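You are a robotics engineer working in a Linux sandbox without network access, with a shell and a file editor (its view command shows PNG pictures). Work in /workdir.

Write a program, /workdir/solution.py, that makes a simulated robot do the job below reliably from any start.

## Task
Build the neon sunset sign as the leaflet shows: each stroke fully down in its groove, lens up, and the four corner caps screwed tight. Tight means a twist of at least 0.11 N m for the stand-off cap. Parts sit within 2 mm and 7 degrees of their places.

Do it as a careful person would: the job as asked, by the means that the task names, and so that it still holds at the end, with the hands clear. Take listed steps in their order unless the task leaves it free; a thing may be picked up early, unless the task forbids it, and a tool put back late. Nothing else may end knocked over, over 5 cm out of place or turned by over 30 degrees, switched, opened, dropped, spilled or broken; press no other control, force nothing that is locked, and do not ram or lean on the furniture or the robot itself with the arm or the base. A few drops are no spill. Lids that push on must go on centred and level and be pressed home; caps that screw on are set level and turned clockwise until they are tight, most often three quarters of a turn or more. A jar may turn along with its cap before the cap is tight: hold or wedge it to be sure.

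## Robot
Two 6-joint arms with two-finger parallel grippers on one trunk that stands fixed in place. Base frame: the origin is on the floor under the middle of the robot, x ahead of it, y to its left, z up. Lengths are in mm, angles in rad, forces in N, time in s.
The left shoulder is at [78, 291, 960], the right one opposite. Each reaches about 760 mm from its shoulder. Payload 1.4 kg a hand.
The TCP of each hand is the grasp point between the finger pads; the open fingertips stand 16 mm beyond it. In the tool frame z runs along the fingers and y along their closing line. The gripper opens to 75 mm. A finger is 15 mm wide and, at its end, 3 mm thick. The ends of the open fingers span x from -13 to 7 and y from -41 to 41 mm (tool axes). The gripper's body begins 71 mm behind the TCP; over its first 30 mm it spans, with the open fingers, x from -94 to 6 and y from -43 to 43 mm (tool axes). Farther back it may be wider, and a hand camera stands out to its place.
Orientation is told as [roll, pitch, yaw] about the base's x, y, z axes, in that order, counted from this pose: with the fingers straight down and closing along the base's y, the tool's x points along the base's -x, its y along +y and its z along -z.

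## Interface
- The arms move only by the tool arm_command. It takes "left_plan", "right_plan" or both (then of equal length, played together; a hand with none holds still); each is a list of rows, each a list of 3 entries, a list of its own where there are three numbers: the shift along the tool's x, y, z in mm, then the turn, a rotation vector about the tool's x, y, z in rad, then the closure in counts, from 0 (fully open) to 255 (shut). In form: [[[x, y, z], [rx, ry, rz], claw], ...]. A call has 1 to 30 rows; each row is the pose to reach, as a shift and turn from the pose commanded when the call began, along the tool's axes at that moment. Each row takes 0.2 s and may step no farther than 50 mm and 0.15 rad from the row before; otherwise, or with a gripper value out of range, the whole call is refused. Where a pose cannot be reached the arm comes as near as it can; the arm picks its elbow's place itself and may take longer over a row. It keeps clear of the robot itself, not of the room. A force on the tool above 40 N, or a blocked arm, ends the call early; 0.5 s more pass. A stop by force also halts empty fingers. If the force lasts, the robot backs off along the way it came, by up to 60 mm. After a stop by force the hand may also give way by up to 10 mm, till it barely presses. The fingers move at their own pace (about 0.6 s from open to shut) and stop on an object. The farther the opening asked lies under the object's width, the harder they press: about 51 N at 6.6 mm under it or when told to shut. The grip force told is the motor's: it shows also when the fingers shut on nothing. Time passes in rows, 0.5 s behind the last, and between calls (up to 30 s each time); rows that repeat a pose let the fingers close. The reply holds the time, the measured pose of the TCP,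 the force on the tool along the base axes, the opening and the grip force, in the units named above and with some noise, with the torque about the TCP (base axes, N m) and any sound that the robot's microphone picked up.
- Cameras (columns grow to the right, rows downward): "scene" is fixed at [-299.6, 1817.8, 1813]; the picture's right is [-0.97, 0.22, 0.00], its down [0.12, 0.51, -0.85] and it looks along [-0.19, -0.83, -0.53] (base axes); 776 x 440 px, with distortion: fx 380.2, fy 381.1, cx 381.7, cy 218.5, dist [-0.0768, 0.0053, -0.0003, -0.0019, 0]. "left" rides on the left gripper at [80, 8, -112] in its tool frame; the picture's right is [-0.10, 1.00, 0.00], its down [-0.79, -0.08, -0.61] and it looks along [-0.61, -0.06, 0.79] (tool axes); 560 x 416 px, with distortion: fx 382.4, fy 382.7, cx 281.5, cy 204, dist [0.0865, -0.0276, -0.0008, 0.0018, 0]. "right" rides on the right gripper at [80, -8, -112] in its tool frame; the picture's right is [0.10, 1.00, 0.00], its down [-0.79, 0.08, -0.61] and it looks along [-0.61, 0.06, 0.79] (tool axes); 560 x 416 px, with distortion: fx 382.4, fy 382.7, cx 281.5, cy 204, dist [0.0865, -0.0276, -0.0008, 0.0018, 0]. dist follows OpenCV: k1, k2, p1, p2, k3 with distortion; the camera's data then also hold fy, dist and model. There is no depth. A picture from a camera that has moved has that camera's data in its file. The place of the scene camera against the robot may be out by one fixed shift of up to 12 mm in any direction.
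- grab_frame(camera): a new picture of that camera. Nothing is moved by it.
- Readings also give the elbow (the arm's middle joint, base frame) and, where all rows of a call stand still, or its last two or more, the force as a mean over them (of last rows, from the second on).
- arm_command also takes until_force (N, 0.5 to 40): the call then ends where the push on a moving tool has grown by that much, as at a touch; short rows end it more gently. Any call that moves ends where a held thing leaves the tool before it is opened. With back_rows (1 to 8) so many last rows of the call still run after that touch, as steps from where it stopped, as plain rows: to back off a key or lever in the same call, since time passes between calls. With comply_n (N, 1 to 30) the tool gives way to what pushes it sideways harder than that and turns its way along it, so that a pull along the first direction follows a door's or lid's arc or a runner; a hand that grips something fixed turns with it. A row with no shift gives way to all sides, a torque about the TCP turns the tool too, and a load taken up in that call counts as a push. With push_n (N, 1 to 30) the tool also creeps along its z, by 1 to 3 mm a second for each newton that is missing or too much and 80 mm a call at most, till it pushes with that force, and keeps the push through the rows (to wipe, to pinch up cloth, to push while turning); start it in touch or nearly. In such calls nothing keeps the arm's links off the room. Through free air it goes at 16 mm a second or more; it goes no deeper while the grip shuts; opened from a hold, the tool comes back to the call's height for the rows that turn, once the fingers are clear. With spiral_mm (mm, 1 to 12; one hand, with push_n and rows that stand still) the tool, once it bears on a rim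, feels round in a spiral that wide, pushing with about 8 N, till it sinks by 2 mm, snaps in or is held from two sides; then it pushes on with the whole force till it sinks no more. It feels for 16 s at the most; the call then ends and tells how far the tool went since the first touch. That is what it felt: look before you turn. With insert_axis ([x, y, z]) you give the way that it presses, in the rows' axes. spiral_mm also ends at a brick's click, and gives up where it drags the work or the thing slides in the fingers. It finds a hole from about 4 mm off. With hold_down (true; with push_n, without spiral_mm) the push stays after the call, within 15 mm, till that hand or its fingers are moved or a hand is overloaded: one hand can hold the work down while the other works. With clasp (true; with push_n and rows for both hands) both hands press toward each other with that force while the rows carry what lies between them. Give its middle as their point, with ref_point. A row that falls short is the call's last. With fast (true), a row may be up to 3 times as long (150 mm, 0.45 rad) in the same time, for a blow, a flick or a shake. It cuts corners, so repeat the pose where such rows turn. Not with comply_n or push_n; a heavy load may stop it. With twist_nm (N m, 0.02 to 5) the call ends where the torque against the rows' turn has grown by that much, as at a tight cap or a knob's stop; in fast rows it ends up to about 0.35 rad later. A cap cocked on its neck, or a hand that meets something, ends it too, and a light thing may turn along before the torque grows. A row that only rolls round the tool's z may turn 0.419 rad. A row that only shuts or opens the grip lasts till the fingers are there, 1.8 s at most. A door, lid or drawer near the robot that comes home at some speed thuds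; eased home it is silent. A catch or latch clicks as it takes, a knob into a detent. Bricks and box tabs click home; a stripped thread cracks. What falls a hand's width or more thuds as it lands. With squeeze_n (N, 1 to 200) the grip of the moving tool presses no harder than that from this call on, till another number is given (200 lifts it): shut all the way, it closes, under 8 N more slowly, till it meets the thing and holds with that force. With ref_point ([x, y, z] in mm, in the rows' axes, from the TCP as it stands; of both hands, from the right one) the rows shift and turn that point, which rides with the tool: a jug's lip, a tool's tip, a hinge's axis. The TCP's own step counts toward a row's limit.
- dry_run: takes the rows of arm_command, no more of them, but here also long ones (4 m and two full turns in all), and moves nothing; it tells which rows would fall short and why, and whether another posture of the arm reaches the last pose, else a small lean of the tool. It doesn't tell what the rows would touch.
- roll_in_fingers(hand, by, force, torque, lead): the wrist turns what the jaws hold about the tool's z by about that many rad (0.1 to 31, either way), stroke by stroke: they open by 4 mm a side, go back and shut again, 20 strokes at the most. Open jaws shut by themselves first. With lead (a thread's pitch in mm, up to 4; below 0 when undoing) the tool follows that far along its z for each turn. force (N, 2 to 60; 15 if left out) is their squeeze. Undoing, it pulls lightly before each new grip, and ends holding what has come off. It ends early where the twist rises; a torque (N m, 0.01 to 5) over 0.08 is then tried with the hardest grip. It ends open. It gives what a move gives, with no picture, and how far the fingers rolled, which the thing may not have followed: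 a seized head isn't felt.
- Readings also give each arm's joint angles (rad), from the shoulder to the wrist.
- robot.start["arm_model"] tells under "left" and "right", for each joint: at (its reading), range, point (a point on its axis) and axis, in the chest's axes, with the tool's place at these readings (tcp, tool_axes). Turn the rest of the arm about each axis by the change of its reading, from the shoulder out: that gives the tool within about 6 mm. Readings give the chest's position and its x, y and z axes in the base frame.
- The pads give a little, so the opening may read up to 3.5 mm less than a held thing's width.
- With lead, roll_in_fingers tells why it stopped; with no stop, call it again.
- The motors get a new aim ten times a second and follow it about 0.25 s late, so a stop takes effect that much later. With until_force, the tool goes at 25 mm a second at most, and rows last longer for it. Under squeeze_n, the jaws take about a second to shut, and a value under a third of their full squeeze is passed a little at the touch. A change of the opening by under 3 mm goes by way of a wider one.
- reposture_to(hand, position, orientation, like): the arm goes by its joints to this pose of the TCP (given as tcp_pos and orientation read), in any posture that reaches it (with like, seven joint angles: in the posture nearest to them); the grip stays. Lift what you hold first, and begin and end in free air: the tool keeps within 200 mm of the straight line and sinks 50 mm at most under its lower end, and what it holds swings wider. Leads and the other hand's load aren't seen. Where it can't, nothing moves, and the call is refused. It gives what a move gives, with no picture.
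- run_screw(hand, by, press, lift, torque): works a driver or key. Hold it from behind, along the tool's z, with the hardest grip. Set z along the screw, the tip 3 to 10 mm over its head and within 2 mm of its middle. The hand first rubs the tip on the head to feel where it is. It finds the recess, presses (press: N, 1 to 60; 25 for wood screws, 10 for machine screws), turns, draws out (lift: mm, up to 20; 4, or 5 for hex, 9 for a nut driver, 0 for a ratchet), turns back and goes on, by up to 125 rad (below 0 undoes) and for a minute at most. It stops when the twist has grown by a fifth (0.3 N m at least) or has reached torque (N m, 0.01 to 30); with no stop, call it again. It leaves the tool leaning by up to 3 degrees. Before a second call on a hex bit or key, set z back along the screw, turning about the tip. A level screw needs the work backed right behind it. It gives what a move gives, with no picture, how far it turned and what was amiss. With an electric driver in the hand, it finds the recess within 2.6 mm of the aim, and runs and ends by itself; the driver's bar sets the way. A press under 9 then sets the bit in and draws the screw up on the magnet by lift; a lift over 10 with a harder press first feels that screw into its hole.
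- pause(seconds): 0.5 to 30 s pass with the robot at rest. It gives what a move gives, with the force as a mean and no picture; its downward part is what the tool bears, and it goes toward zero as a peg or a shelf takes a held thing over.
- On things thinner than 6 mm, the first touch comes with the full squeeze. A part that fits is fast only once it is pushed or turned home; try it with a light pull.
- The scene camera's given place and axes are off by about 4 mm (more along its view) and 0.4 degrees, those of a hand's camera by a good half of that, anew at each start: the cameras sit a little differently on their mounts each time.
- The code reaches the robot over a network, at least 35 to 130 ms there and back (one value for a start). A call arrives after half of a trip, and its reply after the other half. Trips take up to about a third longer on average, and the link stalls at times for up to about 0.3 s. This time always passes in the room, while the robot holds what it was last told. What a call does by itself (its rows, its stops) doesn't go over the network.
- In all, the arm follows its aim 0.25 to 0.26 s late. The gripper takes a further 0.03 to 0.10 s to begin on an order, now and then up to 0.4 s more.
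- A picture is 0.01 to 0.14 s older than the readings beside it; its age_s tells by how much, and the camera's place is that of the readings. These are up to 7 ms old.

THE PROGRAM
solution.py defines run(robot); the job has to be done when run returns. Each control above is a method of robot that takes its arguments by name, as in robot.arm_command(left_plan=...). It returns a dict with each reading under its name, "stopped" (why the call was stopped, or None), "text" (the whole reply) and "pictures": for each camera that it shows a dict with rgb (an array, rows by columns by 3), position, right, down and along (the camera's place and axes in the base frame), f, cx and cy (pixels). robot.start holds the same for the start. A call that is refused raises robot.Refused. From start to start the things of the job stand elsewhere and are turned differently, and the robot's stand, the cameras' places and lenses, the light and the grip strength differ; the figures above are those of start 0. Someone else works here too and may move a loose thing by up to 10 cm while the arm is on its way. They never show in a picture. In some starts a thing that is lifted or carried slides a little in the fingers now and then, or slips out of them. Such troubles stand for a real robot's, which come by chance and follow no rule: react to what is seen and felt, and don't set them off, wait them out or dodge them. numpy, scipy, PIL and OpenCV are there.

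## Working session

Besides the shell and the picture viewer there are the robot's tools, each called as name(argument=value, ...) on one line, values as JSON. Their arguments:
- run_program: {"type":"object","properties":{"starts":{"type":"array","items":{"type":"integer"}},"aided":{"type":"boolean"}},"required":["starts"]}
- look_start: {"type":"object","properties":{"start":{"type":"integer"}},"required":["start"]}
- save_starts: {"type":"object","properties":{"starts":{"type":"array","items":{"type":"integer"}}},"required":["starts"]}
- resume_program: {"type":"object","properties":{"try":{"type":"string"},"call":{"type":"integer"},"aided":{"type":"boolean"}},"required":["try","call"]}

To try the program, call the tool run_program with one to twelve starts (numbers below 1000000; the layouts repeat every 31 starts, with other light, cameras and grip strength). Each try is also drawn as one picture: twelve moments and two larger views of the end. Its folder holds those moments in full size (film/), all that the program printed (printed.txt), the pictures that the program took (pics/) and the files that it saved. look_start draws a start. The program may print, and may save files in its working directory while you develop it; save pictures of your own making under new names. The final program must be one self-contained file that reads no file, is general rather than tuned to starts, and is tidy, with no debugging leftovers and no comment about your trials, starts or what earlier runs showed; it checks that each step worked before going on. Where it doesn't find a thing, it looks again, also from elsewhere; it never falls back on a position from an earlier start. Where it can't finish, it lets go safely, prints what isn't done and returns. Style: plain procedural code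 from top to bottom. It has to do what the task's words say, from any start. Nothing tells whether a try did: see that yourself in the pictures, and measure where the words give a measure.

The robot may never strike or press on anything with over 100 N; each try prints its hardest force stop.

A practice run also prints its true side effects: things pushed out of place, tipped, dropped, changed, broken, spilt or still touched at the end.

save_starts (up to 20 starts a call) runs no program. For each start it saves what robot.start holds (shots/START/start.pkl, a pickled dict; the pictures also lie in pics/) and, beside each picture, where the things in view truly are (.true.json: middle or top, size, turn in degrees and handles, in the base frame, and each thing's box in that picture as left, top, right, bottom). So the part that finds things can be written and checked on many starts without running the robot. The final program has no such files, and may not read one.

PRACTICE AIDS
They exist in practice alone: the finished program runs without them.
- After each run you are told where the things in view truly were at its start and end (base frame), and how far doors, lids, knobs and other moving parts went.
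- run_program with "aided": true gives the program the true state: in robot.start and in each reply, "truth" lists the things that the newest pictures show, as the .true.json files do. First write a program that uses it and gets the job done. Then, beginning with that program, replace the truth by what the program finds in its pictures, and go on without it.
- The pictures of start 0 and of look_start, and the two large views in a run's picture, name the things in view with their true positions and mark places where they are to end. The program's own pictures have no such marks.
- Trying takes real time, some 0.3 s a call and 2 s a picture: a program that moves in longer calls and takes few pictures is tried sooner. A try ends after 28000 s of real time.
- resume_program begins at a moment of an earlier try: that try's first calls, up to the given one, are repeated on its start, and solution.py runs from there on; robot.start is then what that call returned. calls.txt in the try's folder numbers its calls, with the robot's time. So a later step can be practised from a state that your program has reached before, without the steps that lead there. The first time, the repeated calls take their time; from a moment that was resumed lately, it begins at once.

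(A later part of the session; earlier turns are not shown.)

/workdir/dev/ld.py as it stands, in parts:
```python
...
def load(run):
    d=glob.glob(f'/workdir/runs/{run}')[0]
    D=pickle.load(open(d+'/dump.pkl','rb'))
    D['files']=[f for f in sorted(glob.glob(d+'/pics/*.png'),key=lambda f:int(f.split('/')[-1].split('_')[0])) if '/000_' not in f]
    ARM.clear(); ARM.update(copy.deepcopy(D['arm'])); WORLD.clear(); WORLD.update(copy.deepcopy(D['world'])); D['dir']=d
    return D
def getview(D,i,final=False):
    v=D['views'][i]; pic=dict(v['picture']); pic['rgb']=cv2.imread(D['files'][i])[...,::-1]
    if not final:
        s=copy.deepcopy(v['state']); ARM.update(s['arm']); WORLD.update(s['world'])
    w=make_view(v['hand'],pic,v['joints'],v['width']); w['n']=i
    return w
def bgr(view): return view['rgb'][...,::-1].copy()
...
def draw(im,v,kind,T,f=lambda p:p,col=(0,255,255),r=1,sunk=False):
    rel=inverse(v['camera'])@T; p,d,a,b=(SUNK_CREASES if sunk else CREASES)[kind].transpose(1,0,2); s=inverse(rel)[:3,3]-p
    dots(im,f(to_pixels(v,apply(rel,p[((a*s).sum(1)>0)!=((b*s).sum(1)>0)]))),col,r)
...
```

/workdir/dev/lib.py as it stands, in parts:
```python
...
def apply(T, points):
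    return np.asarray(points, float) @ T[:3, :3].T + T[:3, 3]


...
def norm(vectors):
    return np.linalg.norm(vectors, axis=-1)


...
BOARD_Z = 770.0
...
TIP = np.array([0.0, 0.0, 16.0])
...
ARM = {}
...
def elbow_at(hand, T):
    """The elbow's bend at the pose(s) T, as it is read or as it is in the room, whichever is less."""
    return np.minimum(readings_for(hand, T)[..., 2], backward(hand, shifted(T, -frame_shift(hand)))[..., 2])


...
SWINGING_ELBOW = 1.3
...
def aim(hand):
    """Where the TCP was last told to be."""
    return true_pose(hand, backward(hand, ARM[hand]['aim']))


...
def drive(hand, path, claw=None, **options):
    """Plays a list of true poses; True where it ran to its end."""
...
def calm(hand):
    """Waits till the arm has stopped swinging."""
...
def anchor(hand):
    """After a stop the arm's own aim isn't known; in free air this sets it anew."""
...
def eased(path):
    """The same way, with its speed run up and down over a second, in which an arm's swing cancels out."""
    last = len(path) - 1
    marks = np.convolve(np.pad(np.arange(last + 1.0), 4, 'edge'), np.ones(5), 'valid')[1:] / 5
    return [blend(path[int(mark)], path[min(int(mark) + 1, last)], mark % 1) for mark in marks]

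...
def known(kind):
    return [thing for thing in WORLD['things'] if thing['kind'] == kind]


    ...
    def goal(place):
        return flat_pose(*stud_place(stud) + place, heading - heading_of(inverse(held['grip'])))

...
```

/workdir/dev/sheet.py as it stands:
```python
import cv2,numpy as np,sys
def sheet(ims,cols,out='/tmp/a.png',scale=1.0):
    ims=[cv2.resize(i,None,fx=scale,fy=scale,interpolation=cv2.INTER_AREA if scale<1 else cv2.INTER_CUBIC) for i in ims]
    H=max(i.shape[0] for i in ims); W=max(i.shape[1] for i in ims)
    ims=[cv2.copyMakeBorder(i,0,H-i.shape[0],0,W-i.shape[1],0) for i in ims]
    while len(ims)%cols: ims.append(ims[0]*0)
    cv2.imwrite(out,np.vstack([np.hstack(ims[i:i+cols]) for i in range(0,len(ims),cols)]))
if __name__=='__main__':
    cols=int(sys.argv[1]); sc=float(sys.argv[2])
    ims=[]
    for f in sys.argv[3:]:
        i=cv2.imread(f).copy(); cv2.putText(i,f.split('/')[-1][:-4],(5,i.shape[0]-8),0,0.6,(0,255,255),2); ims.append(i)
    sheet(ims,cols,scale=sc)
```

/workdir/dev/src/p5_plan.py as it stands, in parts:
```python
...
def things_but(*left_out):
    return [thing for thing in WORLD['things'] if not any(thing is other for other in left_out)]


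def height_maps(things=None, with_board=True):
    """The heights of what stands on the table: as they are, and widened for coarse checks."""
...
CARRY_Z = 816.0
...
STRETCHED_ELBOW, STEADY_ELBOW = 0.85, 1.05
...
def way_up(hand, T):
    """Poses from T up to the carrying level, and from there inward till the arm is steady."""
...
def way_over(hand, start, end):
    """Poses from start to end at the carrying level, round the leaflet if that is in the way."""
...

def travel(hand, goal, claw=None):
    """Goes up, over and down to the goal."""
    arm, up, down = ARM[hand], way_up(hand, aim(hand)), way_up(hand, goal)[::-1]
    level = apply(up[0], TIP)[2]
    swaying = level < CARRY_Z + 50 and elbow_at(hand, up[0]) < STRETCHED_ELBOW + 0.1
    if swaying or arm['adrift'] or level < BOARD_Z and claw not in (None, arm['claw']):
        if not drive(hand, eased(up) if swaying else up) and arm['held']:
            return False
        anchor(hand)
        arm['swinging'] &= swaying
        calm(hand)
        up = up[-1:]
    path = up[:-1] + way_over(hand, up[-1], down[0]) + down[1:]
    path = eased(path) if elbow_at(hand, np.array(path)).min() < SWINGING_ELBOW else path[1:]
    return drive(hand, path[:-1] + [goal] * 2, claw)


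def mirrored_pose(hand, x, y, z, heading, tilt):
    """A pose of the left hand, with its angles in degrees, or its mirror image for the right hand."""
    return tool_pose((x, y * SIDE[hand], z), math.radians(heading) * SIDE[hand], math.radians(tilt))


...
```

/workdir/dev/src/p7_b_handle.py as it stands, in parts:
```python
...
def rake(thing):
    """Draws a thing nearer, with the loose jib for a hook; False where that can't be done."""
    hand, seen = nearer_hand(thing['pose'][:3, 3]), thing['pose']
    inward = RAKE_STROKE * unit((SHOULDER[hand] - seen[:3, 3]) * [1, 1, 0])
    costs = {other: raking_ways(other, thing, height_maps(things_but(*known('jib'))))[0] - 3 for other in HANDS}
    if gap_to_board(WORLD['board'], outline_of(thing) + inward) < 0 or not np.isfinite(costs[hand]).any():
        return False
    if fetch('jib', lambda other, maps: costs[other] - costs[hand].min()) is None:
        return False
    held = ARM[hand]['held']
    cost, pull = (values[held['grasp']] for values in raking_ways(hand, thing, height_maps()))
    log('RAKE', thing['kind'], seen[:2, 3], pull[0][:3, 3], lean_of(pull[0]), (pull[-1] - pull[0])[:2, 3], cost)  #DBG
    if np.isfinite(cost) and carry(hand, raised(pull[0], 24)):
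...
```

```bash
cd /workdir/dev; python3 - <<'E'
p='src/p7_b_handle.py'; s=open(p).read()
s=s.replace("height_maps(things_but(*known('jib'))))[0] - 3 for other","height_maps(things_but(*known('jib'))))[0] for other")
open(p,'w').write(s)
p='src/p5_plan.py'; s=open(p).read()
old=s[s.index('def travel('):s.index('def mirrored_pose')]
new='''def travel(hand, goal, claw=None):
    """Goes up, over and down to the goal."""
    arm, up, down = ARM[hand], way_up(hand, aim(hand)), way_up(hand, goal)[::-1]
    level = apply(up[0], TIP)[2]
    swaying = level < CARRY_Z + 50 and elbow_at(hand, up[0]) < STRETCHED_ELBOW + 0.1
    over = way_over(hand, up[-1], down[0])
    over = eased(over) if elbow_at(hand, np.array(over + down)).min() < SWINGING_ELBOW else over[1:]
    down = eased(down) if elbow_at(hand, goal) < STRETCHED_ELBOW + 0.1 else down[1:]
    if swaying or arm['adrift'] or level < BOARD_Z and claw not in (None, arm['claw']):
        if not drive(hand, eased(up) if swaying else up[1:] or up) and arm['held']:
            return False
        anchor(hand)
        if swaying:
            calm(hand)
        up = []
    return drive(hand, up[1:] + over + down + [goal] * (1 if down else 2), claw)


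'''
s=s.replace(old,new); open(p,'w').write(s)
E
./mk.sh; (python3 oracle.py $(seq 0 2 30) > /tmp/o1.txt 2>&1 &) ; (sleep 2; python3 oracle.py $(seq 1 2 30) > /tmp/o2.txt 2>&1 &) ; cat src/p2_board.py
```

```text
# ---------------------------------------------------------------- pictures

def make_view(hand, picture, joints, width):
    """A hand camera's picture with its lens and with the camera's pose by the calibration."""
    rgb = np.ascontiguousarray(picture['rgb'])
    view = {
        'hand': hand, 'joints': joints, 'width': width, 'rgb': rgb,
        'smooth': cv2.GaussianBlur(rgb.astype(np.float32), (0, 0), 0.6),
        'lens': np.array([[picture['f'], 0, picture['cx']],
                          [0, picture.get('fy', picture['f']), picture['cy']], [0, 0, 1]]),
        'dist': np.array(picture.get('dist', np.zeros(5)), float),
        'camera': true_pose(hand, joints) @ true_mount(hand),
    }
    view['free'] = free_of_hand(view)
    return view


def to_pixels(view, points):
    """The pixels of points that are given in the camera's frame."""
    depth = np.maximum(points[..., 2], 1e-3)
    x, y = points[..., 0] / depth, points[..., 1] / depth
    k1, k2, p1, p2, k3 = view['dist']
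    r2 = np.minimum(x * x + y * y, 2.0)
    radial = 1 + r2 * (k1 + r2 * (k2 + r2 * k3))
    x, y = np.clip(x, -5, 5), np.clip(y, -5, 5)
    lens = view['lens']
    return np.stack([lens[0, 0] * (x * radial + 2 * p1 * x * y + p2 * (r2 + 2 * x * x)) + lens[0, 2],
                     lens[1, 1] * (y * radial + p1 * (r2 + 2 * y * y) + 2 * p2 * x * y) + lens[1, 2]], -1)


def project(view, points, camera=None):
    return to_pixels(view, apply(inverse(view['camera'] if camera is None else camera), points))


def on_level(view, pixels, height):
    """Where the lines of sight through these pixels meet the level at this height."""
    flat = cv2.undistortPoints(np.asarray(pixels, float).reshape(-1, 1, 2), view['lens'], view['dist'])
    sight = np.c_[flat[:, 0], np.ones(len(flat))] @ view['camera'][:3, :3].T
    eye = view['camera'][:3, 3]
    return eye + sight * ((height - eye[2]) / np.minimum(sight[:, 2], -1e-3))[:, None]


def at_pixels(mask, pixels):
    """A mask's values at these pixels; False outside of the picture."""
    x, y = np.rint(pixels[..., 0]).astype(int), np.rint(pixels[..., 1]).astype(int)
    inside = (x >= 0) & (y >= 0) & (x < mask.shape[1]) & (y < mask.shape[0])
    return inside & (mask[np.clip(y, 0, mask.shape[0] - 1), np.clip(x, 0, mask.shape[1] - 1)] > 0)


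def sample(image, pixels):
    """A picture's values at a two-dimensional array of pixels."""
    pixels = pixels.astype(np.float32)
    return cv2.remap(image, pixels[..., 0], pixels[..., 1], cv2.INTER_LINEAR, borderMode=cv2.BORDER_REPLICATE)


def fill_hull(mask, pixels):
    cv2.fillConvexPoly(mask, cv2.convexHull(np.int32(np.rint(pixels * 16))), 1, shift=4)


# A finger's cross-sections from its tip back: z, front x, back x, thickness.
FINGER = np.array([[16, 5.7, -5, 3.0], [-3, 5.7, -19, 5.5], [-18, 5.7, -30, 10.5], [-45, 6, -55, 21.0],
                   [-62, 6, -80, 25.0], [-72, 6, -94, 25.0]])
BODY_ROW = 320


def finger_points(width, side):
    return np.array([[[x, side * (0.507 * width + y), z] for x in (front, back) for y in (0, thick)]
                     for z, front, back, thick in FINGER])


def free_of_hand(view):
    """The pixels that neither the hand itself nor the arms' plate hides."""
    rows, columns = view['rgb'].shape[:2]
    grid = np.dstack(np.meshgrid(np.arange(2, columns, 4), np.arange(2, rows, 4)))
    places = on_level(view, grid, min(PLATE_TOP, view['camera'][2, 3] - 1)).reshape(*grid.shape[:2], 3)
    hidden = np.uint8((places[..., 0] < PLATE_FRONT - 8) & (np.abs(places[..., 1]) < PLATE_HALF_WIDTH)
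                      & (view['camera'][2, 3] > PLATE_TOP))
    hidden = cv2.resize(hidden, (columns, rows), interpolation=cv2.INTER_NEAREST)
    for side in (1, -1):
        pixels = project(view, finger_points(view['width'], side), true_mount(view['hand']))
        for near, far in zip(pixels, pixels[1:]):
            fill_hull(hidden, np.vstack([near, far]))
    hidden[BODY_ROW:] = 1
    margin = 7 if len(ARM[view['hand']]['sights']) >= 5 else 21
    free = 1 - cv2.dilate(hidden, np.ones((margin, margin), np.uint8))
    free[:2], free[:, :2], free[:, -2:] = 0, 0, 0
    return free


def peaks(strength, offsets, reach):
    """For each row of edge strengths the offset of the best edge, and that edge's strength."""
    best = np.argmax(strength * np.exp(-0.5 * (offsets / reach) ** 2), 1)
    inner = (best > 0) & (best < len(offsets) - 1)
    best, rows = np.clip(best, 1, len(offsets) - 2), np.arange(len(best))
    before, top, after = strength[rows, best - 1], strength[rows, best], strength[rows, best + 1]
    fine = np.clip(0.5 * (before - after) / np.minimum(before - 2 * top + after, -1e-6), -1, 1)
    return offsets[best] + fine * (offsets[1] - offsets[0]), top * inner


def robust_step(jacobian, misses, scale, stiffness=0.0, pull=0.0):
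    """A least-squares step that disregards outliers, and the information behind it."""
    step = np.zeros(jacobian.shape[1])
    for _ in range(5):
        weights = 1 / (1 + ((misses + jacobian @ step) / scale) ** 2)
        information = jacobian.T @ (weights[:, None] * jacobian)
        step = -np.linalg.solve(information + stiffness + 1e-6 * np.eye(len(step)),
                                jacobian.T @ (weights * misses) + pull)
    return step, information


def edge_jacobian(view, relative, points, normals):
    """How pixels move along their normals as the points' frame shifts and turns in itself."""
    base = to_pixels(view, apply(relative, points))
    steps = np.diag([0.1] * 3 + [0.001] * 3)
    moved = [to_pixels(view, apply(relative @ pose(s[:3], s[3:]), points)) for s in steps]
    return np.stack([((m - base) * normals).sum(1) / s.sum() for m, s in zip(moved, steps)], 1)


# ---------------------------------------------------------------- the board

def board_outline(eye):
    """The board's edges that show from this place: points, outward normals, and +1 where the inside is brighter."""
    slope = ((eye[:2] - EDGE_POINTS) * EDGE_NORMALS).sum(1) / eye[2]
    empty, wall = (EDGE_OWNERS >= 0) & ~np.isin(EDGE_OWNERS, list(WORLD['filled'])), np.abs(slope) * GROOVE_DEPTH
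    floor = empty & (wall < 2 * GROOVE_HALF_WIDTH - 2.5)
    # A groove has a bright floor and dark walls; of the board's rim only the far side is sharp.
    sorts = [(floor & (slope >= 0), 0, 1), (floor & (slope < 0), -GROOVE_DEPTH, 1),
             (empty & (slope < 0) & (wall > 3), 0, -1), (empty & (slope > 0) & (wall > 2 * GROOVE_HALF_WIDTH), 0, -1),
             ((EDGE_OWNERS < 0) & (slope < 0), 0, -1)]
    points, normals, signs = (np.concatenate(column) for column in zip(*[
        (np.c_[EDGE_POINTS[chosen], np.full(chosen.sum(), z)], EDGE_NORMALS[chosen], np.full(chosen.sum(), sign))
        for chosen, z, sign in sorts]))
    return points, np.c_[normals, np.zeros(len(normals))], signs


def measure_board(view, relative, reach, free):
    """Board edges in the picture: their points, pixel normals and how far off they lie."""
    points, outward, signs = board_outline(inverse(relative)[:3, 3])
    pixels = to_pixels(view, apply(relative, points))
    tangents = to_pixels(view, apply(relative, points + np.cross(outward, [0, 0, 0.5]))) - pixels
    normals = unit(tangents[:, ::-1] * [1, -1])
    scale = ((to_pixels(view, apply(relative, points + outward)) - pixels) * normals).sum(1)
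    seen = (apply(relative, points)[:, 2] > 30) & at_pixels(free, pixels) & (np.abs(scale) > 0.5)
    if seen.sum() < 5:
        return None
    points, pixels, normals = points[seen], pixels[seen], (normals * np.sign(scale)[:, None])[seen]
    offsets = np.arange(-reach - 1, reach + 1.01, 0.5)
    profile = np.sqrt(sample(view['smooth'], pixels[:, None] + normals[:, None] * offsets[:, None]).mean(2))
    off, strength = peaks((profile[:, :-2] - profile[:, 2:]) * signs[seen, None], offsets[1:-1], reach)
    found = strength > 0.28
    return points[found], normals[found], off[found], seen.sum()


ANYWHERE = np.diag([0.002] * 3 + [100.0] * 3)


def fit_board(view, relative, reaches=(8, 5, 3, 2, 2), stiffness=None):
    """Refines the board's pose in the camera's frame by its edges and its strokes; None if unseen."""
    bare, moved, strokes = view['free'].copy(), np.zeros(6), []
    for groove in sorted(WORLD['filled'], key=lambda groove: norm((relative @ seat_of(groove))[:3, 3])):
        strokes.append((GROOVES[groove][0], seat_of(groove), bare.copy()))
        bare[silhouette(view, GROOVES[groove][0], view['camera'] @ relative @ seat_of(groove), 3) > 0] = 0
    for reach in reaches:
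        edges = measure_board(view, relative, reach, bare)
        found = [(*edges, np.ones(len(edges[0])))] if edges else []
        for kind, seat, free in strokes:
            edges = measure_thing(view, kind, relative @ seat, reach + 1, free, sunk=True)
            if edges:
                # A stroke has some play in its groove, which counts for more from close by.
                play = 1 + 220 / norm(apply(relative @ seat, edges[0][::2]))
                found.append((apply(seat, edges[0][::2]), edges[1][::2], edges[2][::2], edges[3] / 2, play))
        if sum(len(edges[0]) for edges in found) < 15:
            return None
        points, normals, off, play = (np.concatenate([edges[k] for edges in found]) for k in (0, 1, 2, 4))
        jacobian, off = edge_jacobian(view, relative, points, normals) / play[:, None], off / play
        step, information = robust_step(jacobian, -off, max(reach / 5, 0.6), ANYWHERE if stiffness is None else stiffness,
                                        0 if stiffness is None else stiffness @ moved)
        relative, moved = relative @ pose(step[:3], step[3:]), moved + step
    hits = int((np.abs(jacobian @ step - off) < 0.8).sum())
    return {'relative': relative, 'information': information, 'hits': hits,
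            'share': hits / sum(edges[3] for edges in found)}


def groove_template(yaw):
    image = np.zeros((140, 140), np.float32)
    for groove, (kind, *_) in enumerate(GROOVES):
        line = apply(pose(turn=(0, 0, yaw)) @ seat_of(groove), MESHES[kind][:, 5])[:, :2]
        cv2.polylines(image, [np.int32((line + 210) / 3 * 8)], False, 1, 2, shift=3)
    image = cv2.GaussianBlur(image, (0, 0), 1.2)
    return image - cv2.GaussianBlur(image, (0, 0), 4)


def search_board(view, middle, span, yaws):
    """Looks for the grooves' pattern within span of a place, at these yaws."""
    run = np.arange(-span - 210, span + 210, 3.0)
    x, y = np.meshgrid(middle[0] + run, middle[1] + run)
    begun = bool(WORLD['filled'])
    pixels = project(view, np.dstack([x, y, np.full_like(x, BOARD_Z + 3 * begun)]))
    above = (np.max if begun else np.min)(sample(view['smooth'], pixels), 2)
    ground = cv2.morphologyEx(above, cv2.MORPH_OPEN, np.ones((6 + 2 * begun,) * 2, np.uint8))
    ridges = np.clip((above - ground) / (ground + 10), 0, 0.8) * at_pixels(view['free'], pixels)
    guesses = []
    for yaw in yaws:
        _, score, _, (col, row) = cv2.minMaxLoc(
            cv2.matchTemplate(ridges.astype(np.float32), groove_template(yaw), cv2.TM_CCORR))
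        guesses.append((score, x[0, col] + 210, y[row, 0] + 210, yaw))
    fits = [fit_board(view, inverse(view['camera']) @ flat_pose(x, y, BOARD_Z, yaw), (12, 10, 8, 6, 4, 3, 2, 2))
            for _, x, y, yaw in sorted(guesses, reverse=True)[:6]]
    return max(filter(sound_fit, fits), key=lambda fit: fit['hits'], default=None)


def sound_fit(fit):
    return fit is not None and fit['hits'] >= 60 and fit['share'] > 0.5


# ---------------------------------------------------------------- calibration

def record_board(view, fit):
    """Keeps a sight of the board for the calibration."""
    middle = apply(inverse(fit['relative']) @ inverse(MOUNT[view['hand']]), TIP)
    carry = np.eye(6)
    carry[:3, 3:] = -np.cross(np.eye(3), middle)
    spread = (carry @ np.linalg.inv(fit['information'] / 0.5 ** 2 + 1e-6 * np.eye(6)) @ carry.T
              + np.diag([0.6 ** 2] * 3 + [0.002 ** 2] * 3))
    ARM[view['hand']]['sights'].append({'joints': view['joints'], 'relative': fit['relative'] @ pose(middle),
                                        'middle': middle, 'whiten': np.linalg.inv(np.linalg.cholesky(spread))})


def stacked(records):
    return {key: np.array([record[key] for record in records]) for key in records[0]} if records else None


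def softened(misses, scale):
    return (misses / (1 + (misses ** 2).sum(1, keepdims=True) / scale) ** 0.25).ravel()


def calibrate(marks=()):
    """Fits both arms' errors and the board's place to the sights of the board and of loose things."""
    count = len(ERROR_SPREAD)
    sights = {hand: stacked(ARM[hand]['sights']) for hand in HANDS}
    marks = {hand: stacked([mark for mark in marks if mark['hand'] == hand]) for hand in HANDS}

    def misses(x):
        from_board = inverse(flat_pose(x[-3], x[-2], BOARD_Z, x[-1] / 200))
        out, places, things = [x[:-3]], [], []
        for hand, errors in zip(HANDS, x[:-3].reshape(2, count) * ERROR_SPREAD):
            mount = true_mount(hand, errors)
            if sights[hand]:
                gap = from_board @ true_pose(hand, sights[hand]['joints'], errors) @ mount @ sights[hand]['relative']
                miss = np.c_[gap[:, :3, 3] - sights[hand]['middle'], Rotation.from_matrix(gap[:, :3, :3]).as_rotvec()]
                out.append(softened(np.einsum('nij,nj->ni', sights[hand]['whiten'], miss), 40))
            if marks[hand]:
                cameras = true_pose(hand, marks[hand]['joints'], errors) @ mount
                eyes, lines = cameras[:, :3, 3], np.einsum('nij,nj->ni', cameras[:, :3, :3], marks[hand]['line'])
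                places += list(eyes + lines * ((marks[hand]['height'] - eyes[:, 2]) / lines[:, 2])[:, None])
                things += list(marks[hand]['thing'])
        if places:
            same = np.equal.outer(things, things)
            out.append(softened((places - same @ places / same.sum(1)[:, None])[:, :2] / 1.2, 6))
        return np.concatenate(out)

    board = WORLD['board']
    start = np.r_[ARM['left']['errors'] / ERROR_SPREAD, ARM['right']['errors'] / ERROR_SPREAD,
                  board[:2, 3], 200 * yaw_of(board)]
    x = least_squares(misses, start, max_nfev=8).x
    for hand, errors in zip(HANDS, x[:-3].reshape(2, count) * ERROR_SPREAD):
        ARM[hand]['errors'] = errors
    WORLD['board'] = flat_pose(x[-3], x[-2], BOARD_Z, x[-1] / 200)
    WORLD['misses'] = misses(x)  #DBG
```

```bash
cd /workdir/dev; cat src/p3_parts.py
```

```text
# ---------------------------------------------------------------- colours

COLOUR_OF = {'sun': 'orange', 'ray': 'yellow', 'hull': 'red', 'mainsail': 'white', 'jib': 'pink',
             'long wave': 'blue', 'short wave': 'green', 'gull': 'white', 'cap': 'white',
             'fallen ray': 'yellow', 'fallen cap': 'white'}

# Each colour's log ratios of red to green and of green to blue, less those of the table's wood.
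HUES = [('wood', 0, 0), ('wood', 0.05, 0.1), ('yellow', 0.02, 0.65), ('yellow', 0.07, 1.3),
        ('orange', 0.45, 0.45), ('orange', 0.62, 0.85), ('red', 0.85, -0.2), ('red', 1.1, -0.08),
        ('pink', 0.45, -0.58), ('pink', 0.62, -0.58), ('blue', -0.62, -0.74), ('blue', -0.82, -0.82),
        ('green', -0.85, 0.06), ('green', -1.08, 0.18), ('white', -0.16, -0.26),
        ('other', -0.27, -0.62), ('other', -1.3, -0.4)]
COLOURS = sorted({name for name, *_ in HUES})


def hue_table():
    a, b = np.meshgrid(np.arange(-100, 101) / 50, np.arange(-100, 101) / 50, indexing='ij')
    nearest = np.argmin([np.hypot(a - hue_a, b - hue_b) for _, hue_a, hue_b in HUES], 0)
    return np.array([COLOURS.index(name) for name, *_ in HUES], np.uint8)[nearest]


HUE_TABLE = hue_table()


def log_ratios(image):
    logs = np.log(image + 2)
    return logs[..., 0] - logs[..., 1], logs[..., 1] - logs[..., 2]


def learn_wood(hand, rgb):
    """Takes the table's colour, as this hand's camera shows it, from a picture with enough of it."""
    image = cv2.blur(rgb.astype(np.float32), (3, 3))
    a, b = log_ratios(image)
    wood = (image[..., 1] > 70) & (a > 0.05) & (a < 0.35) & (b > 0.2) & (b < 0.55)
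    if wood.mean() > 0.2:
        ARM[hand]['wood'] = np.median(image[wood], 0)


def colour_mask(view, colour):
    if 'colours' not in view:
        wood = ARM[view['hand']]['wood']
        a, b = (np.clip(np.rint((ratio - own) * 50), -100, 100).astype(int) + 100
                for ratio, own in zip(log_ratios(view['smooth']), log_ratios(wood)))
        bright = view['smooth'].max(2) > 0.3 * wood.max()
        view['colours'] = np.where(bright, HUE_TABLE[a, b], COLOURS.index('other'))
    return np.uint8(view['colours'] == COLOURS.index(colour))


# ---------------------------------------------------------------- outlines

def stroke_creases(mesh):
    """Points on a stroke's mesh edges, their directions, and the normals of the faces beside them."""
    around = np.roll(mesh, -1, 1) - mesh
    along = np.diff(mesh, axis=0)
    faces = unit(np.cross(around[:-1], along))
    creases = [np.dstack([mesh[:-1] + along / 2, unit(along), faces, np.roll(faces, 1, 1)]).reshape(-1, 12)]
    for end, outward in ((0, -unit(along[0].mean(0))), (-1, unit(along[-1].mean(0)))):
        for corner, edge, face in zip(mesh[end], around[end], faces[end]):
            count = max(1, round(norm(edge) / 1.6))
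            creases += [np.r_[corner + edge * (k + 0.5) / count, unit(edge), face, outward] for k in range(count)]
    return np.vstack(creases).reshape(-1, 4, 3)


def cap_creases():
    """The rim of a cap's bright top, in the form of a stroke's creases."""
    angles = np.linspace(0, 2 * math.pi, 40, endpoint=False)
    out = np.c_[np.cos(angles), np.sin(angles), np.zeros(40)]
    up = np.tile([0, 0, 1.0], (40, 1))
    return np.stack([CAP_TOP_RADIUS * out + CAP_HEIGHT * up, np.cross(up, out),
                     up + 0.01 * out, 0.01 * out - up], 1)


CREASES = {kind: stroke_creases(MESHES[kind]) for kind in [*LINES, 'fallen ray']}
CREASES['cap'] = cap_creases()
SUNK_CREASES = {kind: stroke_creases(stroke_mesh(kind, SUNK_PROFILE)) for kind in LINES}


def silhouette(view, kind, T, margin=0):
    """The pixels that a thing covers at the pose T."""
    mask = np.zeros(view['free'].shape, np.uint8)
    points = apply(inverse(view['camera']) @ T, MESHES[kind])
    pixels = to_pixels(view, points)
    if points[..., 2].min() > 20 and at_pixels(view['free'], pixels).any():
        for near, far in zip(pixels, pixels[1:]):
            fill_hull(mask, np.vstack([near, far]))
    return cv2.dilate(mask, np.ones((2 * margin + 1,) * 2, np.uint8)) if margin else mask


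def measure_thing(view, kind, relative, reach, free, sunk=False):
    """A thing's outline in the picture: its points, pixel normals and how far off they lie."""
    points, directions, one, other = (SUNK_CREASES if sunk else CREASES)[kind].transpose(1, 0, 2)
    sight = inverse(relative)[:3, 3] - points
    pixels = to_pixels(view, apply(relative, points))
    seen = (((one * sight).sum(1) > 0) != ((other * sight).sum(1) > 0)) & at_pixels(free, pixels)
    if seen.sum() < 8:
        return None
    points, pixels, outward = points[seen], pixels[seen], unit(one + other)[seen]
    tangents = to_pixels(view, apply(relative, points + 0.5 * directions[seen])) - pixels
    normals = unit(tangents[:, ::-1] * [1, -1])
    normals *= np.sign(((to_pixels(view, apply(relative, points + 0.5 * outward)) - pixels) * normals).sum(1))[:, None]
    offsets = np.arange(-reach - 3, reach + 3.01, 0.5)
    places = pixels[:, None] + normals[:, None] * offsets[:, None]
    profile = sample(view['smooth'], places)
    own = sample(colour_mask(view, COLOUR_OF[kind]).astype(np.float32), places)
    change, inside = profile[:, 5:-3] - profile[:, 3:-5], unit(profile[:, :-8])
    # A change of shade counts for less than a change of hue.
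    shade = (change * inside).sum(2) * (0.2 if COLOUR_OF[kind] == 'white' else 0.9) ** 0.5
    strength = np.sqrt(np.maximum((change ** 2).sum(2) - shade ** 2, 0))
    if kind == 'cap':
        bluish = profile[..., 2] - 0.4 * profile[..., 0]
        strength = np.maximum(bluish[:, 3:-5] - bluish[:, 5:-3], 0) * (0.1 + own[:, :-8])
    else:
        strength *= cv2.blur(np.clip(own[:, :-8] - own[:, 8:], 0, 1), (3, 1))
    off, strength = peaks(strength, offsets[4:-4], reach)
    found = (strength > 3) & at_pixels(free, pixels + normals * off[:, None])
    return points[found], normals[found], off[found], seen.sum()


def stiffness_about(T, frame, spread):
    """How firmly the pose T is believed in, from its spread along and about another frame's axes."""
    relative = inverse(frame) @ T
    carry = np.zeros((6, 6))
    carry[:3, :3] = carry[3:, 3:] = relative[:3, :3]
    carry[:3, 3:] = np.cross(np.eye(3), relative[:3, 3]) @ relative[:3, :3]
    return carry.T @ np.diag(1 / np.square(spread)) @ carry


LYING_FLAT = np.diag(1 / np.square([30, 30, 0.05, 0.002, 0.002, 1.0]))


def fit_thing(view, kind, T, stiffness=LYING_FLAT, reaches=(6, 4, 3, 2), free=None, sunk=False):
    """Refines a thing's pose by its outline; None where it isn't seen."""
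    free = view['free'] if free is None else free
    relative, moved = inverse(view['camera']) @ T, np.zeros(6)
    for reach in reaches:
        edges = measure_thing(view, kind, relative, reach, free, sunk)
        if edges is None or len(edges[0]) < 8:
            return None
        points, normals, off, tried = edges
        jacobian = edge_jacobian(view, relative, points, normals)
        step, information = robust_step(jacobian, -off, reach / 3, stiffness, stiffness @ moved)
        relative, moved = relative @ pose(step[:3], step[3:]), moved + step
    misses = np.minimum(np.abs(jacobian @ step - off), 1.5)
    hits = int((misses < 1.0).sum())
    return {'kind': kind, 'pose': view['camera'] @ relative, 'hits': hits, 'share': hits / tried,
            'miss': (misses.sum() + 1.5 * (tried - len(misses))) / tried}


KNURL = apply(FALLS['cap'], round_mesh(CAP_RADIUS, CAP_HEIGHT, 48))


def shining(view, kind, T):
    """The pixels in which a polished cap mirrors the room and not the table."""
    mask = np.zeros(view['free'].shape, np.uint8)
    if kind == 'cap':
        fill_hull(mask, project(view, apply(T, CREASES['cap'][:, 0])))
        return mask
    rings, sight = apply(T, KNURL), unit(T[:3, 3] - view['camera'][:3, 3])
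    normals, pixels = unit(rings[0] - rings[0].mean(0)), project(view, rings)
    for k in np.nonzero((normals @ sight < 0) & (sight[2] - 2 * (normals @ sight) * normals[:, 2] > -0.12))[0]:
        fill_hull(mask, pixels[:, [k - 1, k, (k + 1) % len(normals)]].reshape(-1, 2))
    return mask


def overlap(view, kind, T):
    """How well a thing's silhouette and the patch of its colour agree, and how much of it is in sight."""
    free, whole = view['free'], (shining if kind.endswith('cap') else silhouette)(view, kind, T)
    own = colour_mask(view, COLOUR_OF[kind]) & free
    near = own & cv2.dilate(whole, np.ones((13, 13), np.uint8))
    return ((whole & own).sum() / max(((whole & free) | near).sum(), 1), (whole & free).sum() / max(whole.sum(), 1))


def ray_fit(view, kind, T, stiffness=LYING_FLAT, yaws=(0, math.pi)):
    """The best fit of an upright or a fallen ray about the pose T, or None."""
    fits = filter(None, [fit_thing(view, kind, T @ flat_pose(0, aside, 0, yaw), stiffness, (10, 7, 5, 3, 2))
                         for aside in (-5, 0, 5) for yaw in yaws])
    return min(fits, key=lambda fit: fit['miss'], default=None)


def shine_near(view, T, height):
    """The points, at this height over the pose T, of the largest grey patch near it; or None."""
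    grey = cv2.morphologyEx(colour_mask(view, 'white') & view['free'], cv2.MORPH_OPEN, np.ones((3, 3), np.uint8))
    count, labels = cv2.connectedComponents(grey)
    found = [on_level(view, np.argwhere(labels == label)[:, ::-1], T[2, 3] + height) for label in range(1, count)]
    return max((points for points in found if norm(points.mean(0)[:2] - T[:2, 3]) < 24), key=len, default=None)


def roundness(points):
    """The share of a patch's points that lie within a circle of its size."""
    flat = points[:, :2] - points[:, :2].mean(0)
    return (norm(flat) < 2 * np.linalg.det(np.cov(flat.T)) ** 0.25).mean()


def lying_cap_fit(view, T):
    """The best fit of a cap that lies on its side near the pose T, turned from it by under a right angle; or None."""
    points, fits = shine_near(view, T, 1.8 * CAP_RADIUS), []
    for yaw in yaw_of(T) + np.radians(np.arange(-87, 88, 6)) if points is not None else ():
        guess = flat_pose(*points.mean(0)[:2], T[2, 3], yaw)
        shown = np.argwhere(shining(view, 'fallen cap', guess))[:, ::-1]
        if len(shown):
            guess = shifted(guess, points.mean(0) - on_level(view, shown, points[0, 2]).mean(0))
            fits.append({'kind': 'fallen cap', 'pose': guess, 'share': overlap(view, 'fallen cap', guess)[0]})
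    return max((fit for fit in fits if fit['share'] > 0.5), key=lambda fit: fit['share'], default=None)


# ---------------------------------------------------------------- finding loose things

CELL = 1.5


def flat_guesses(view, kind, middle, level):
    """The likeliest upright poses of a stroke whose colour shows round this place."""
    run = np.arange(-66, 67) * CELL
    x, y = np.meshgrid(middle[0] + run, middle[1] + run)
    pixels = project(view, np.dstack([x, y, np.full_like(x, level + 8)]))
    votes = at_pixels(view['free'], pixels) * (2.0 * at_pixels(colour_mask(view, COLOUR_OF[kind]), pixels) - 1)
    eye = view['camera'][:3, 3]
    parallax = (middle[:2] - eye[:2]) / (eye[2] - level - 8)
    half = min(52, int((norm(MESHES[kind][..., :2]).max() + 8 * norm(parallax)) / CELL) + 3)
    guesses = []
    for yaw in np.radians(np.arange(0, 180 if kind in REVERSIBLE else 360, 8)):
        line = apply(pose(turn=(0, 0, yaw)), MESHES[kind][:, 5])[:, :2]
        template = np.zeros((2 * half + 1,) * 2, np.float32)
        cv2.polylines(template, [np.int32(((line + parallax * z) / CELL + half) * 8) for z in (-6, -2, 1, 4)],
                      False, 1, 4, shift=3)
        _, score, _, (col, row) = cv2.minMaxLoc(cv2.matchTemplate(np.float32(votes), template, cv2.TM_CCORR))
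        guesses.append((score / template.sum(), score, x[0, col + half], y[row + half, 0], yaw))
    guesses.sort(key=lambda guess: -guess[1])
    best = guesses[:1] + [guess for guess in guesses if abs(wrap(guess[4] - guesses[0][4])) > 0.3][:1]
    return [flat_pose(x, y, level, yaw) for share, _, x, y, yaw in best if share > 0.2]


def patches(view, colour, level):
    """The middles and lengths, on a level, of the patches of a colour that are of a part's size."""
    mask = cv2.morphologyEx(colour_mask(view, colour) & view['free'], cv2.MORPH_OPEN, np.ones((3, 3), np.uint8))
    count, labels, stats, _ = cv2.connectedComponentsWithStats(mask)
    found = []
    for label in np.nonzero(stats[1:, cv2.CC_STAT_AREA] >= 30)[0] + 1:
        points = on_level(view, np.argwhere(labels == label)[::3, ::-1], level + 8)
        middle, length = points.mean(0), np.ptp(points, axis=0).max()
        sight = middle - view['camera'][:3, 3]
        if 8 < length < 150 and norm(sight) < 600 and norm(sight[:2]) < -1.7 * sight[2]:
            found.append((middle, length))
    return found


def find_things(view, kinds, level=TABLE_Z, where=lambda place: True):
    """The things of these kinds that stand upright on a level in this view."""
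    found = []
    for colour in sorted({COLOUR_OF[kind] for kind in kinds}):
        for middle, length in patches(view, colour, level):
            fits = []
            for kind in kinds:
                if COLOUR_OF[kind] != colour or not where(middle) or kind.endswith('cap') and length > 40:
                    continue
                if kind == 'cap':
                    top = on_level(view, project(view, middle), level + CAP_HEIGHT)[0]
                    fits.append(fit_thing(view, kind, flat_pose(top[0], top[1], level, 0)))
                elif kind == 'fallen cap':
                    top = on_level(view, project(view, middle), level + 1.8 * CAP_RADIUS)[0]
                    fits.append(lying_cap_fit(view, flat_pose(top[0], top[1], level, 0)))
                elif kind == 'fallen ray':
                    fits += [ray_fit(view, kind, guess) for guess in flat_guesses(view, 'ray', middle, level)]
                else:
                    fits += [fit_thing(view, kind, guess) for guess in flat_guesses(view, kind, middle, level)]
            fits = [fit for fit in fits if fit and where(fit['pose'][:3, 3] + [0, 0, 8])]
            for fit in fits:
                fit['match'], fit['sight'] = overlap(view, fit['kind'], fit['pose'])
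                fit['score'] = fit['match'] * fit['share'] * fit['sight'] ** 0.3
            best = max(fits, key=lambda fit: fit['score'], default=None)
            if best and best['score'] > 0.25:
                found.append(best)
    return found
```

```bash
cd /workdir/dev; sed -n '/GROOVE 10/,/WAY 10/p' ../runs/030_start43/log.txt | grep -v settle | cut -c1-170 | head -40; cat > t.py <<'E'
from ld import *
D=load('030_start43')
ims=[]
for i in (270,273,276,281):
    v=getview(D,i); im=bgr(v)
    t=min(known('long wave'),key=lambda t:norm(t['pose'][:2,3]-[535,-389]))
    draw(im,v,'long wave',t['pose'],r=0.8); ims.append(im)
    print(i,[(x['centre'],x['yaw'],x['tilt']) for x in D['views'][i]['truth'] if 'long' in x['name'] and x['centre'][1]<-350])
sheet(ims,4,scale=0.7)
E
python3 t.py
```

```text
[1893 c1122 v269] GROOVE 10 long wave
[1893 c1122 v269] PLAN long wave ('right', 1.6, [532.0, -389.0, 740.0], 'tilt', 15, 'skew', 0, '')
[1902 c1126 v270]   refit long wave [4.81, 2.09, -0.44] 0.01 22 0.28 1.16
[1902 c1126 v270]   take_in long wave []
[1902 c1126 v270] SEARCH long wave [532.16, -389.34, 740.0]
[1906 c1129 v271]   take_in long wave [('long wave', [532.0, -388.0, 740.0], 0.69)]
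[1906 c1129 v271] PLAN long wave ('right', 1.6, [532.0, -388.0, 740.0], 'tilt', 15, 'skew', 0, '')
[1911 c1132 v272]   refit long wave [4.43, -0.46, -0.31] -0.53 29 0.36 1.06
[1914 c1135 v273]   refit long wave [0.34, -0.49, -0.55] -2.17 22 0.33 1.16
[1914 c1135 v273]   take_in long wave []
[1914 c1135 v273] SEARCH long wave [536.82, -388.62, 739.69]
[1920 c1139 v274]   take_in long wave [('long wave', [532.0, -388.0, 740.0], 0.63)]
[1920 c1139 v274] PLAN long wave ('right', 1.6, [532.0, -388.0, 740.0], 'tilt', 15, 'skew', 0, '')
[1925 c1142 v275]   refit long wave [4.53, -0.61, -0.12] -0.27 29 0.36 1.1
[1928 c1144 v275]   calm [-0.01, 0.72, 0.2] 1.3
[1929 c1146 v276]   refit long wave [0.66, -0.16, -0.48] -1.24 22 0.35 1.08
[1929 c1146 v276]   take_in long wave [('long wave', [536.0, -390.0, 740.0], 0.26)]
[1929 c1146 v276] SEARCH long wave [536.93, -388.94, 739.88]
[1935 c1150 v277]   take_in long wave [('long wave', [533.0, -388.0, 740.0], 0.69)]
[1935 c1150 v277] PLAN long wave ('right', 1.6, [533.0, -388.0, 740.0], 'tilt', 15, 'skew', 0, '')
[1939 c1153 v278]   refit long wave [4.34, -0.52, -0.24] -0.53 28 0.35 1.07
[1939 c1153 v278]   take_in long wave [('long wave', [537.0, -389.0, 740.0], 0.27)]
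[1939 c1153 v278] SEARCH long wave [532.68, -388.42, 740.0]
[1944 c1156 v279]   take_in long wave [('long wave', [532.0, -388.0, 740.0], 0.66)]
[1944 c1156 v279] PLAN long wave ('right', 1.6, [532.0, -388.0, 740.0], 'tilt', 15, 'skew', 0, '')
[1949 c1159 v280]   refit long wave [4.82, -0.84, -0.14] -0.21 32 0.4 1.06
[1952 c1162 v281]   refit long wave [-0.11, -0.13, -0.61] -1.85 22 0.33 1.11
[1952 c1162 v281]   take_in long wave []
[1952 c1162 v281] SEARCH long wave [537.09, -388.74, 739.86]
[1957 c1166 v282]   take_in long wave [('long wave', [533.0, -388.0, 740.0], 0.68)]
[1957 c1166 v282] PLAN long wave ('right', 1.6, [533.0, -388.0, 740.0], 'tilt', 15, 'skew', 0, '')
[1962 c1169 v283]   refit long wave [4.23, -0.48, -0.13] -0.01 32 0.4 1.07
[1965 c1172 v284]   refit long wave [0.9, 0.23, -0.5] -1.59 23 0.36 1.11
[1972 c1177 v284] closed 7.3 53.8 level 739.37 miss [-0.52, -0.01, 1.16]
[1972 c1178 v285]   grip ([-0.0, 0.1, 0.0], 0.17, 1.31) ([-0.5, 0.0, 0.2], 0.21, 1.26)
[1972 c1178 v285]   shown 0.75 None 
[1972 c1178 v285] WAY 10 160 1 9 14 1.27
270 [([514.0, -396.0, 748.0], 0.0, 0)]
273 [([514.0, -396.0, 748.0], 0.0, 0)]
276 [([514.0, -396.0, 748.0], 0.0, 0)]
281 [([514.0, -396.0, 748.0], 0.0, 0)]
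```

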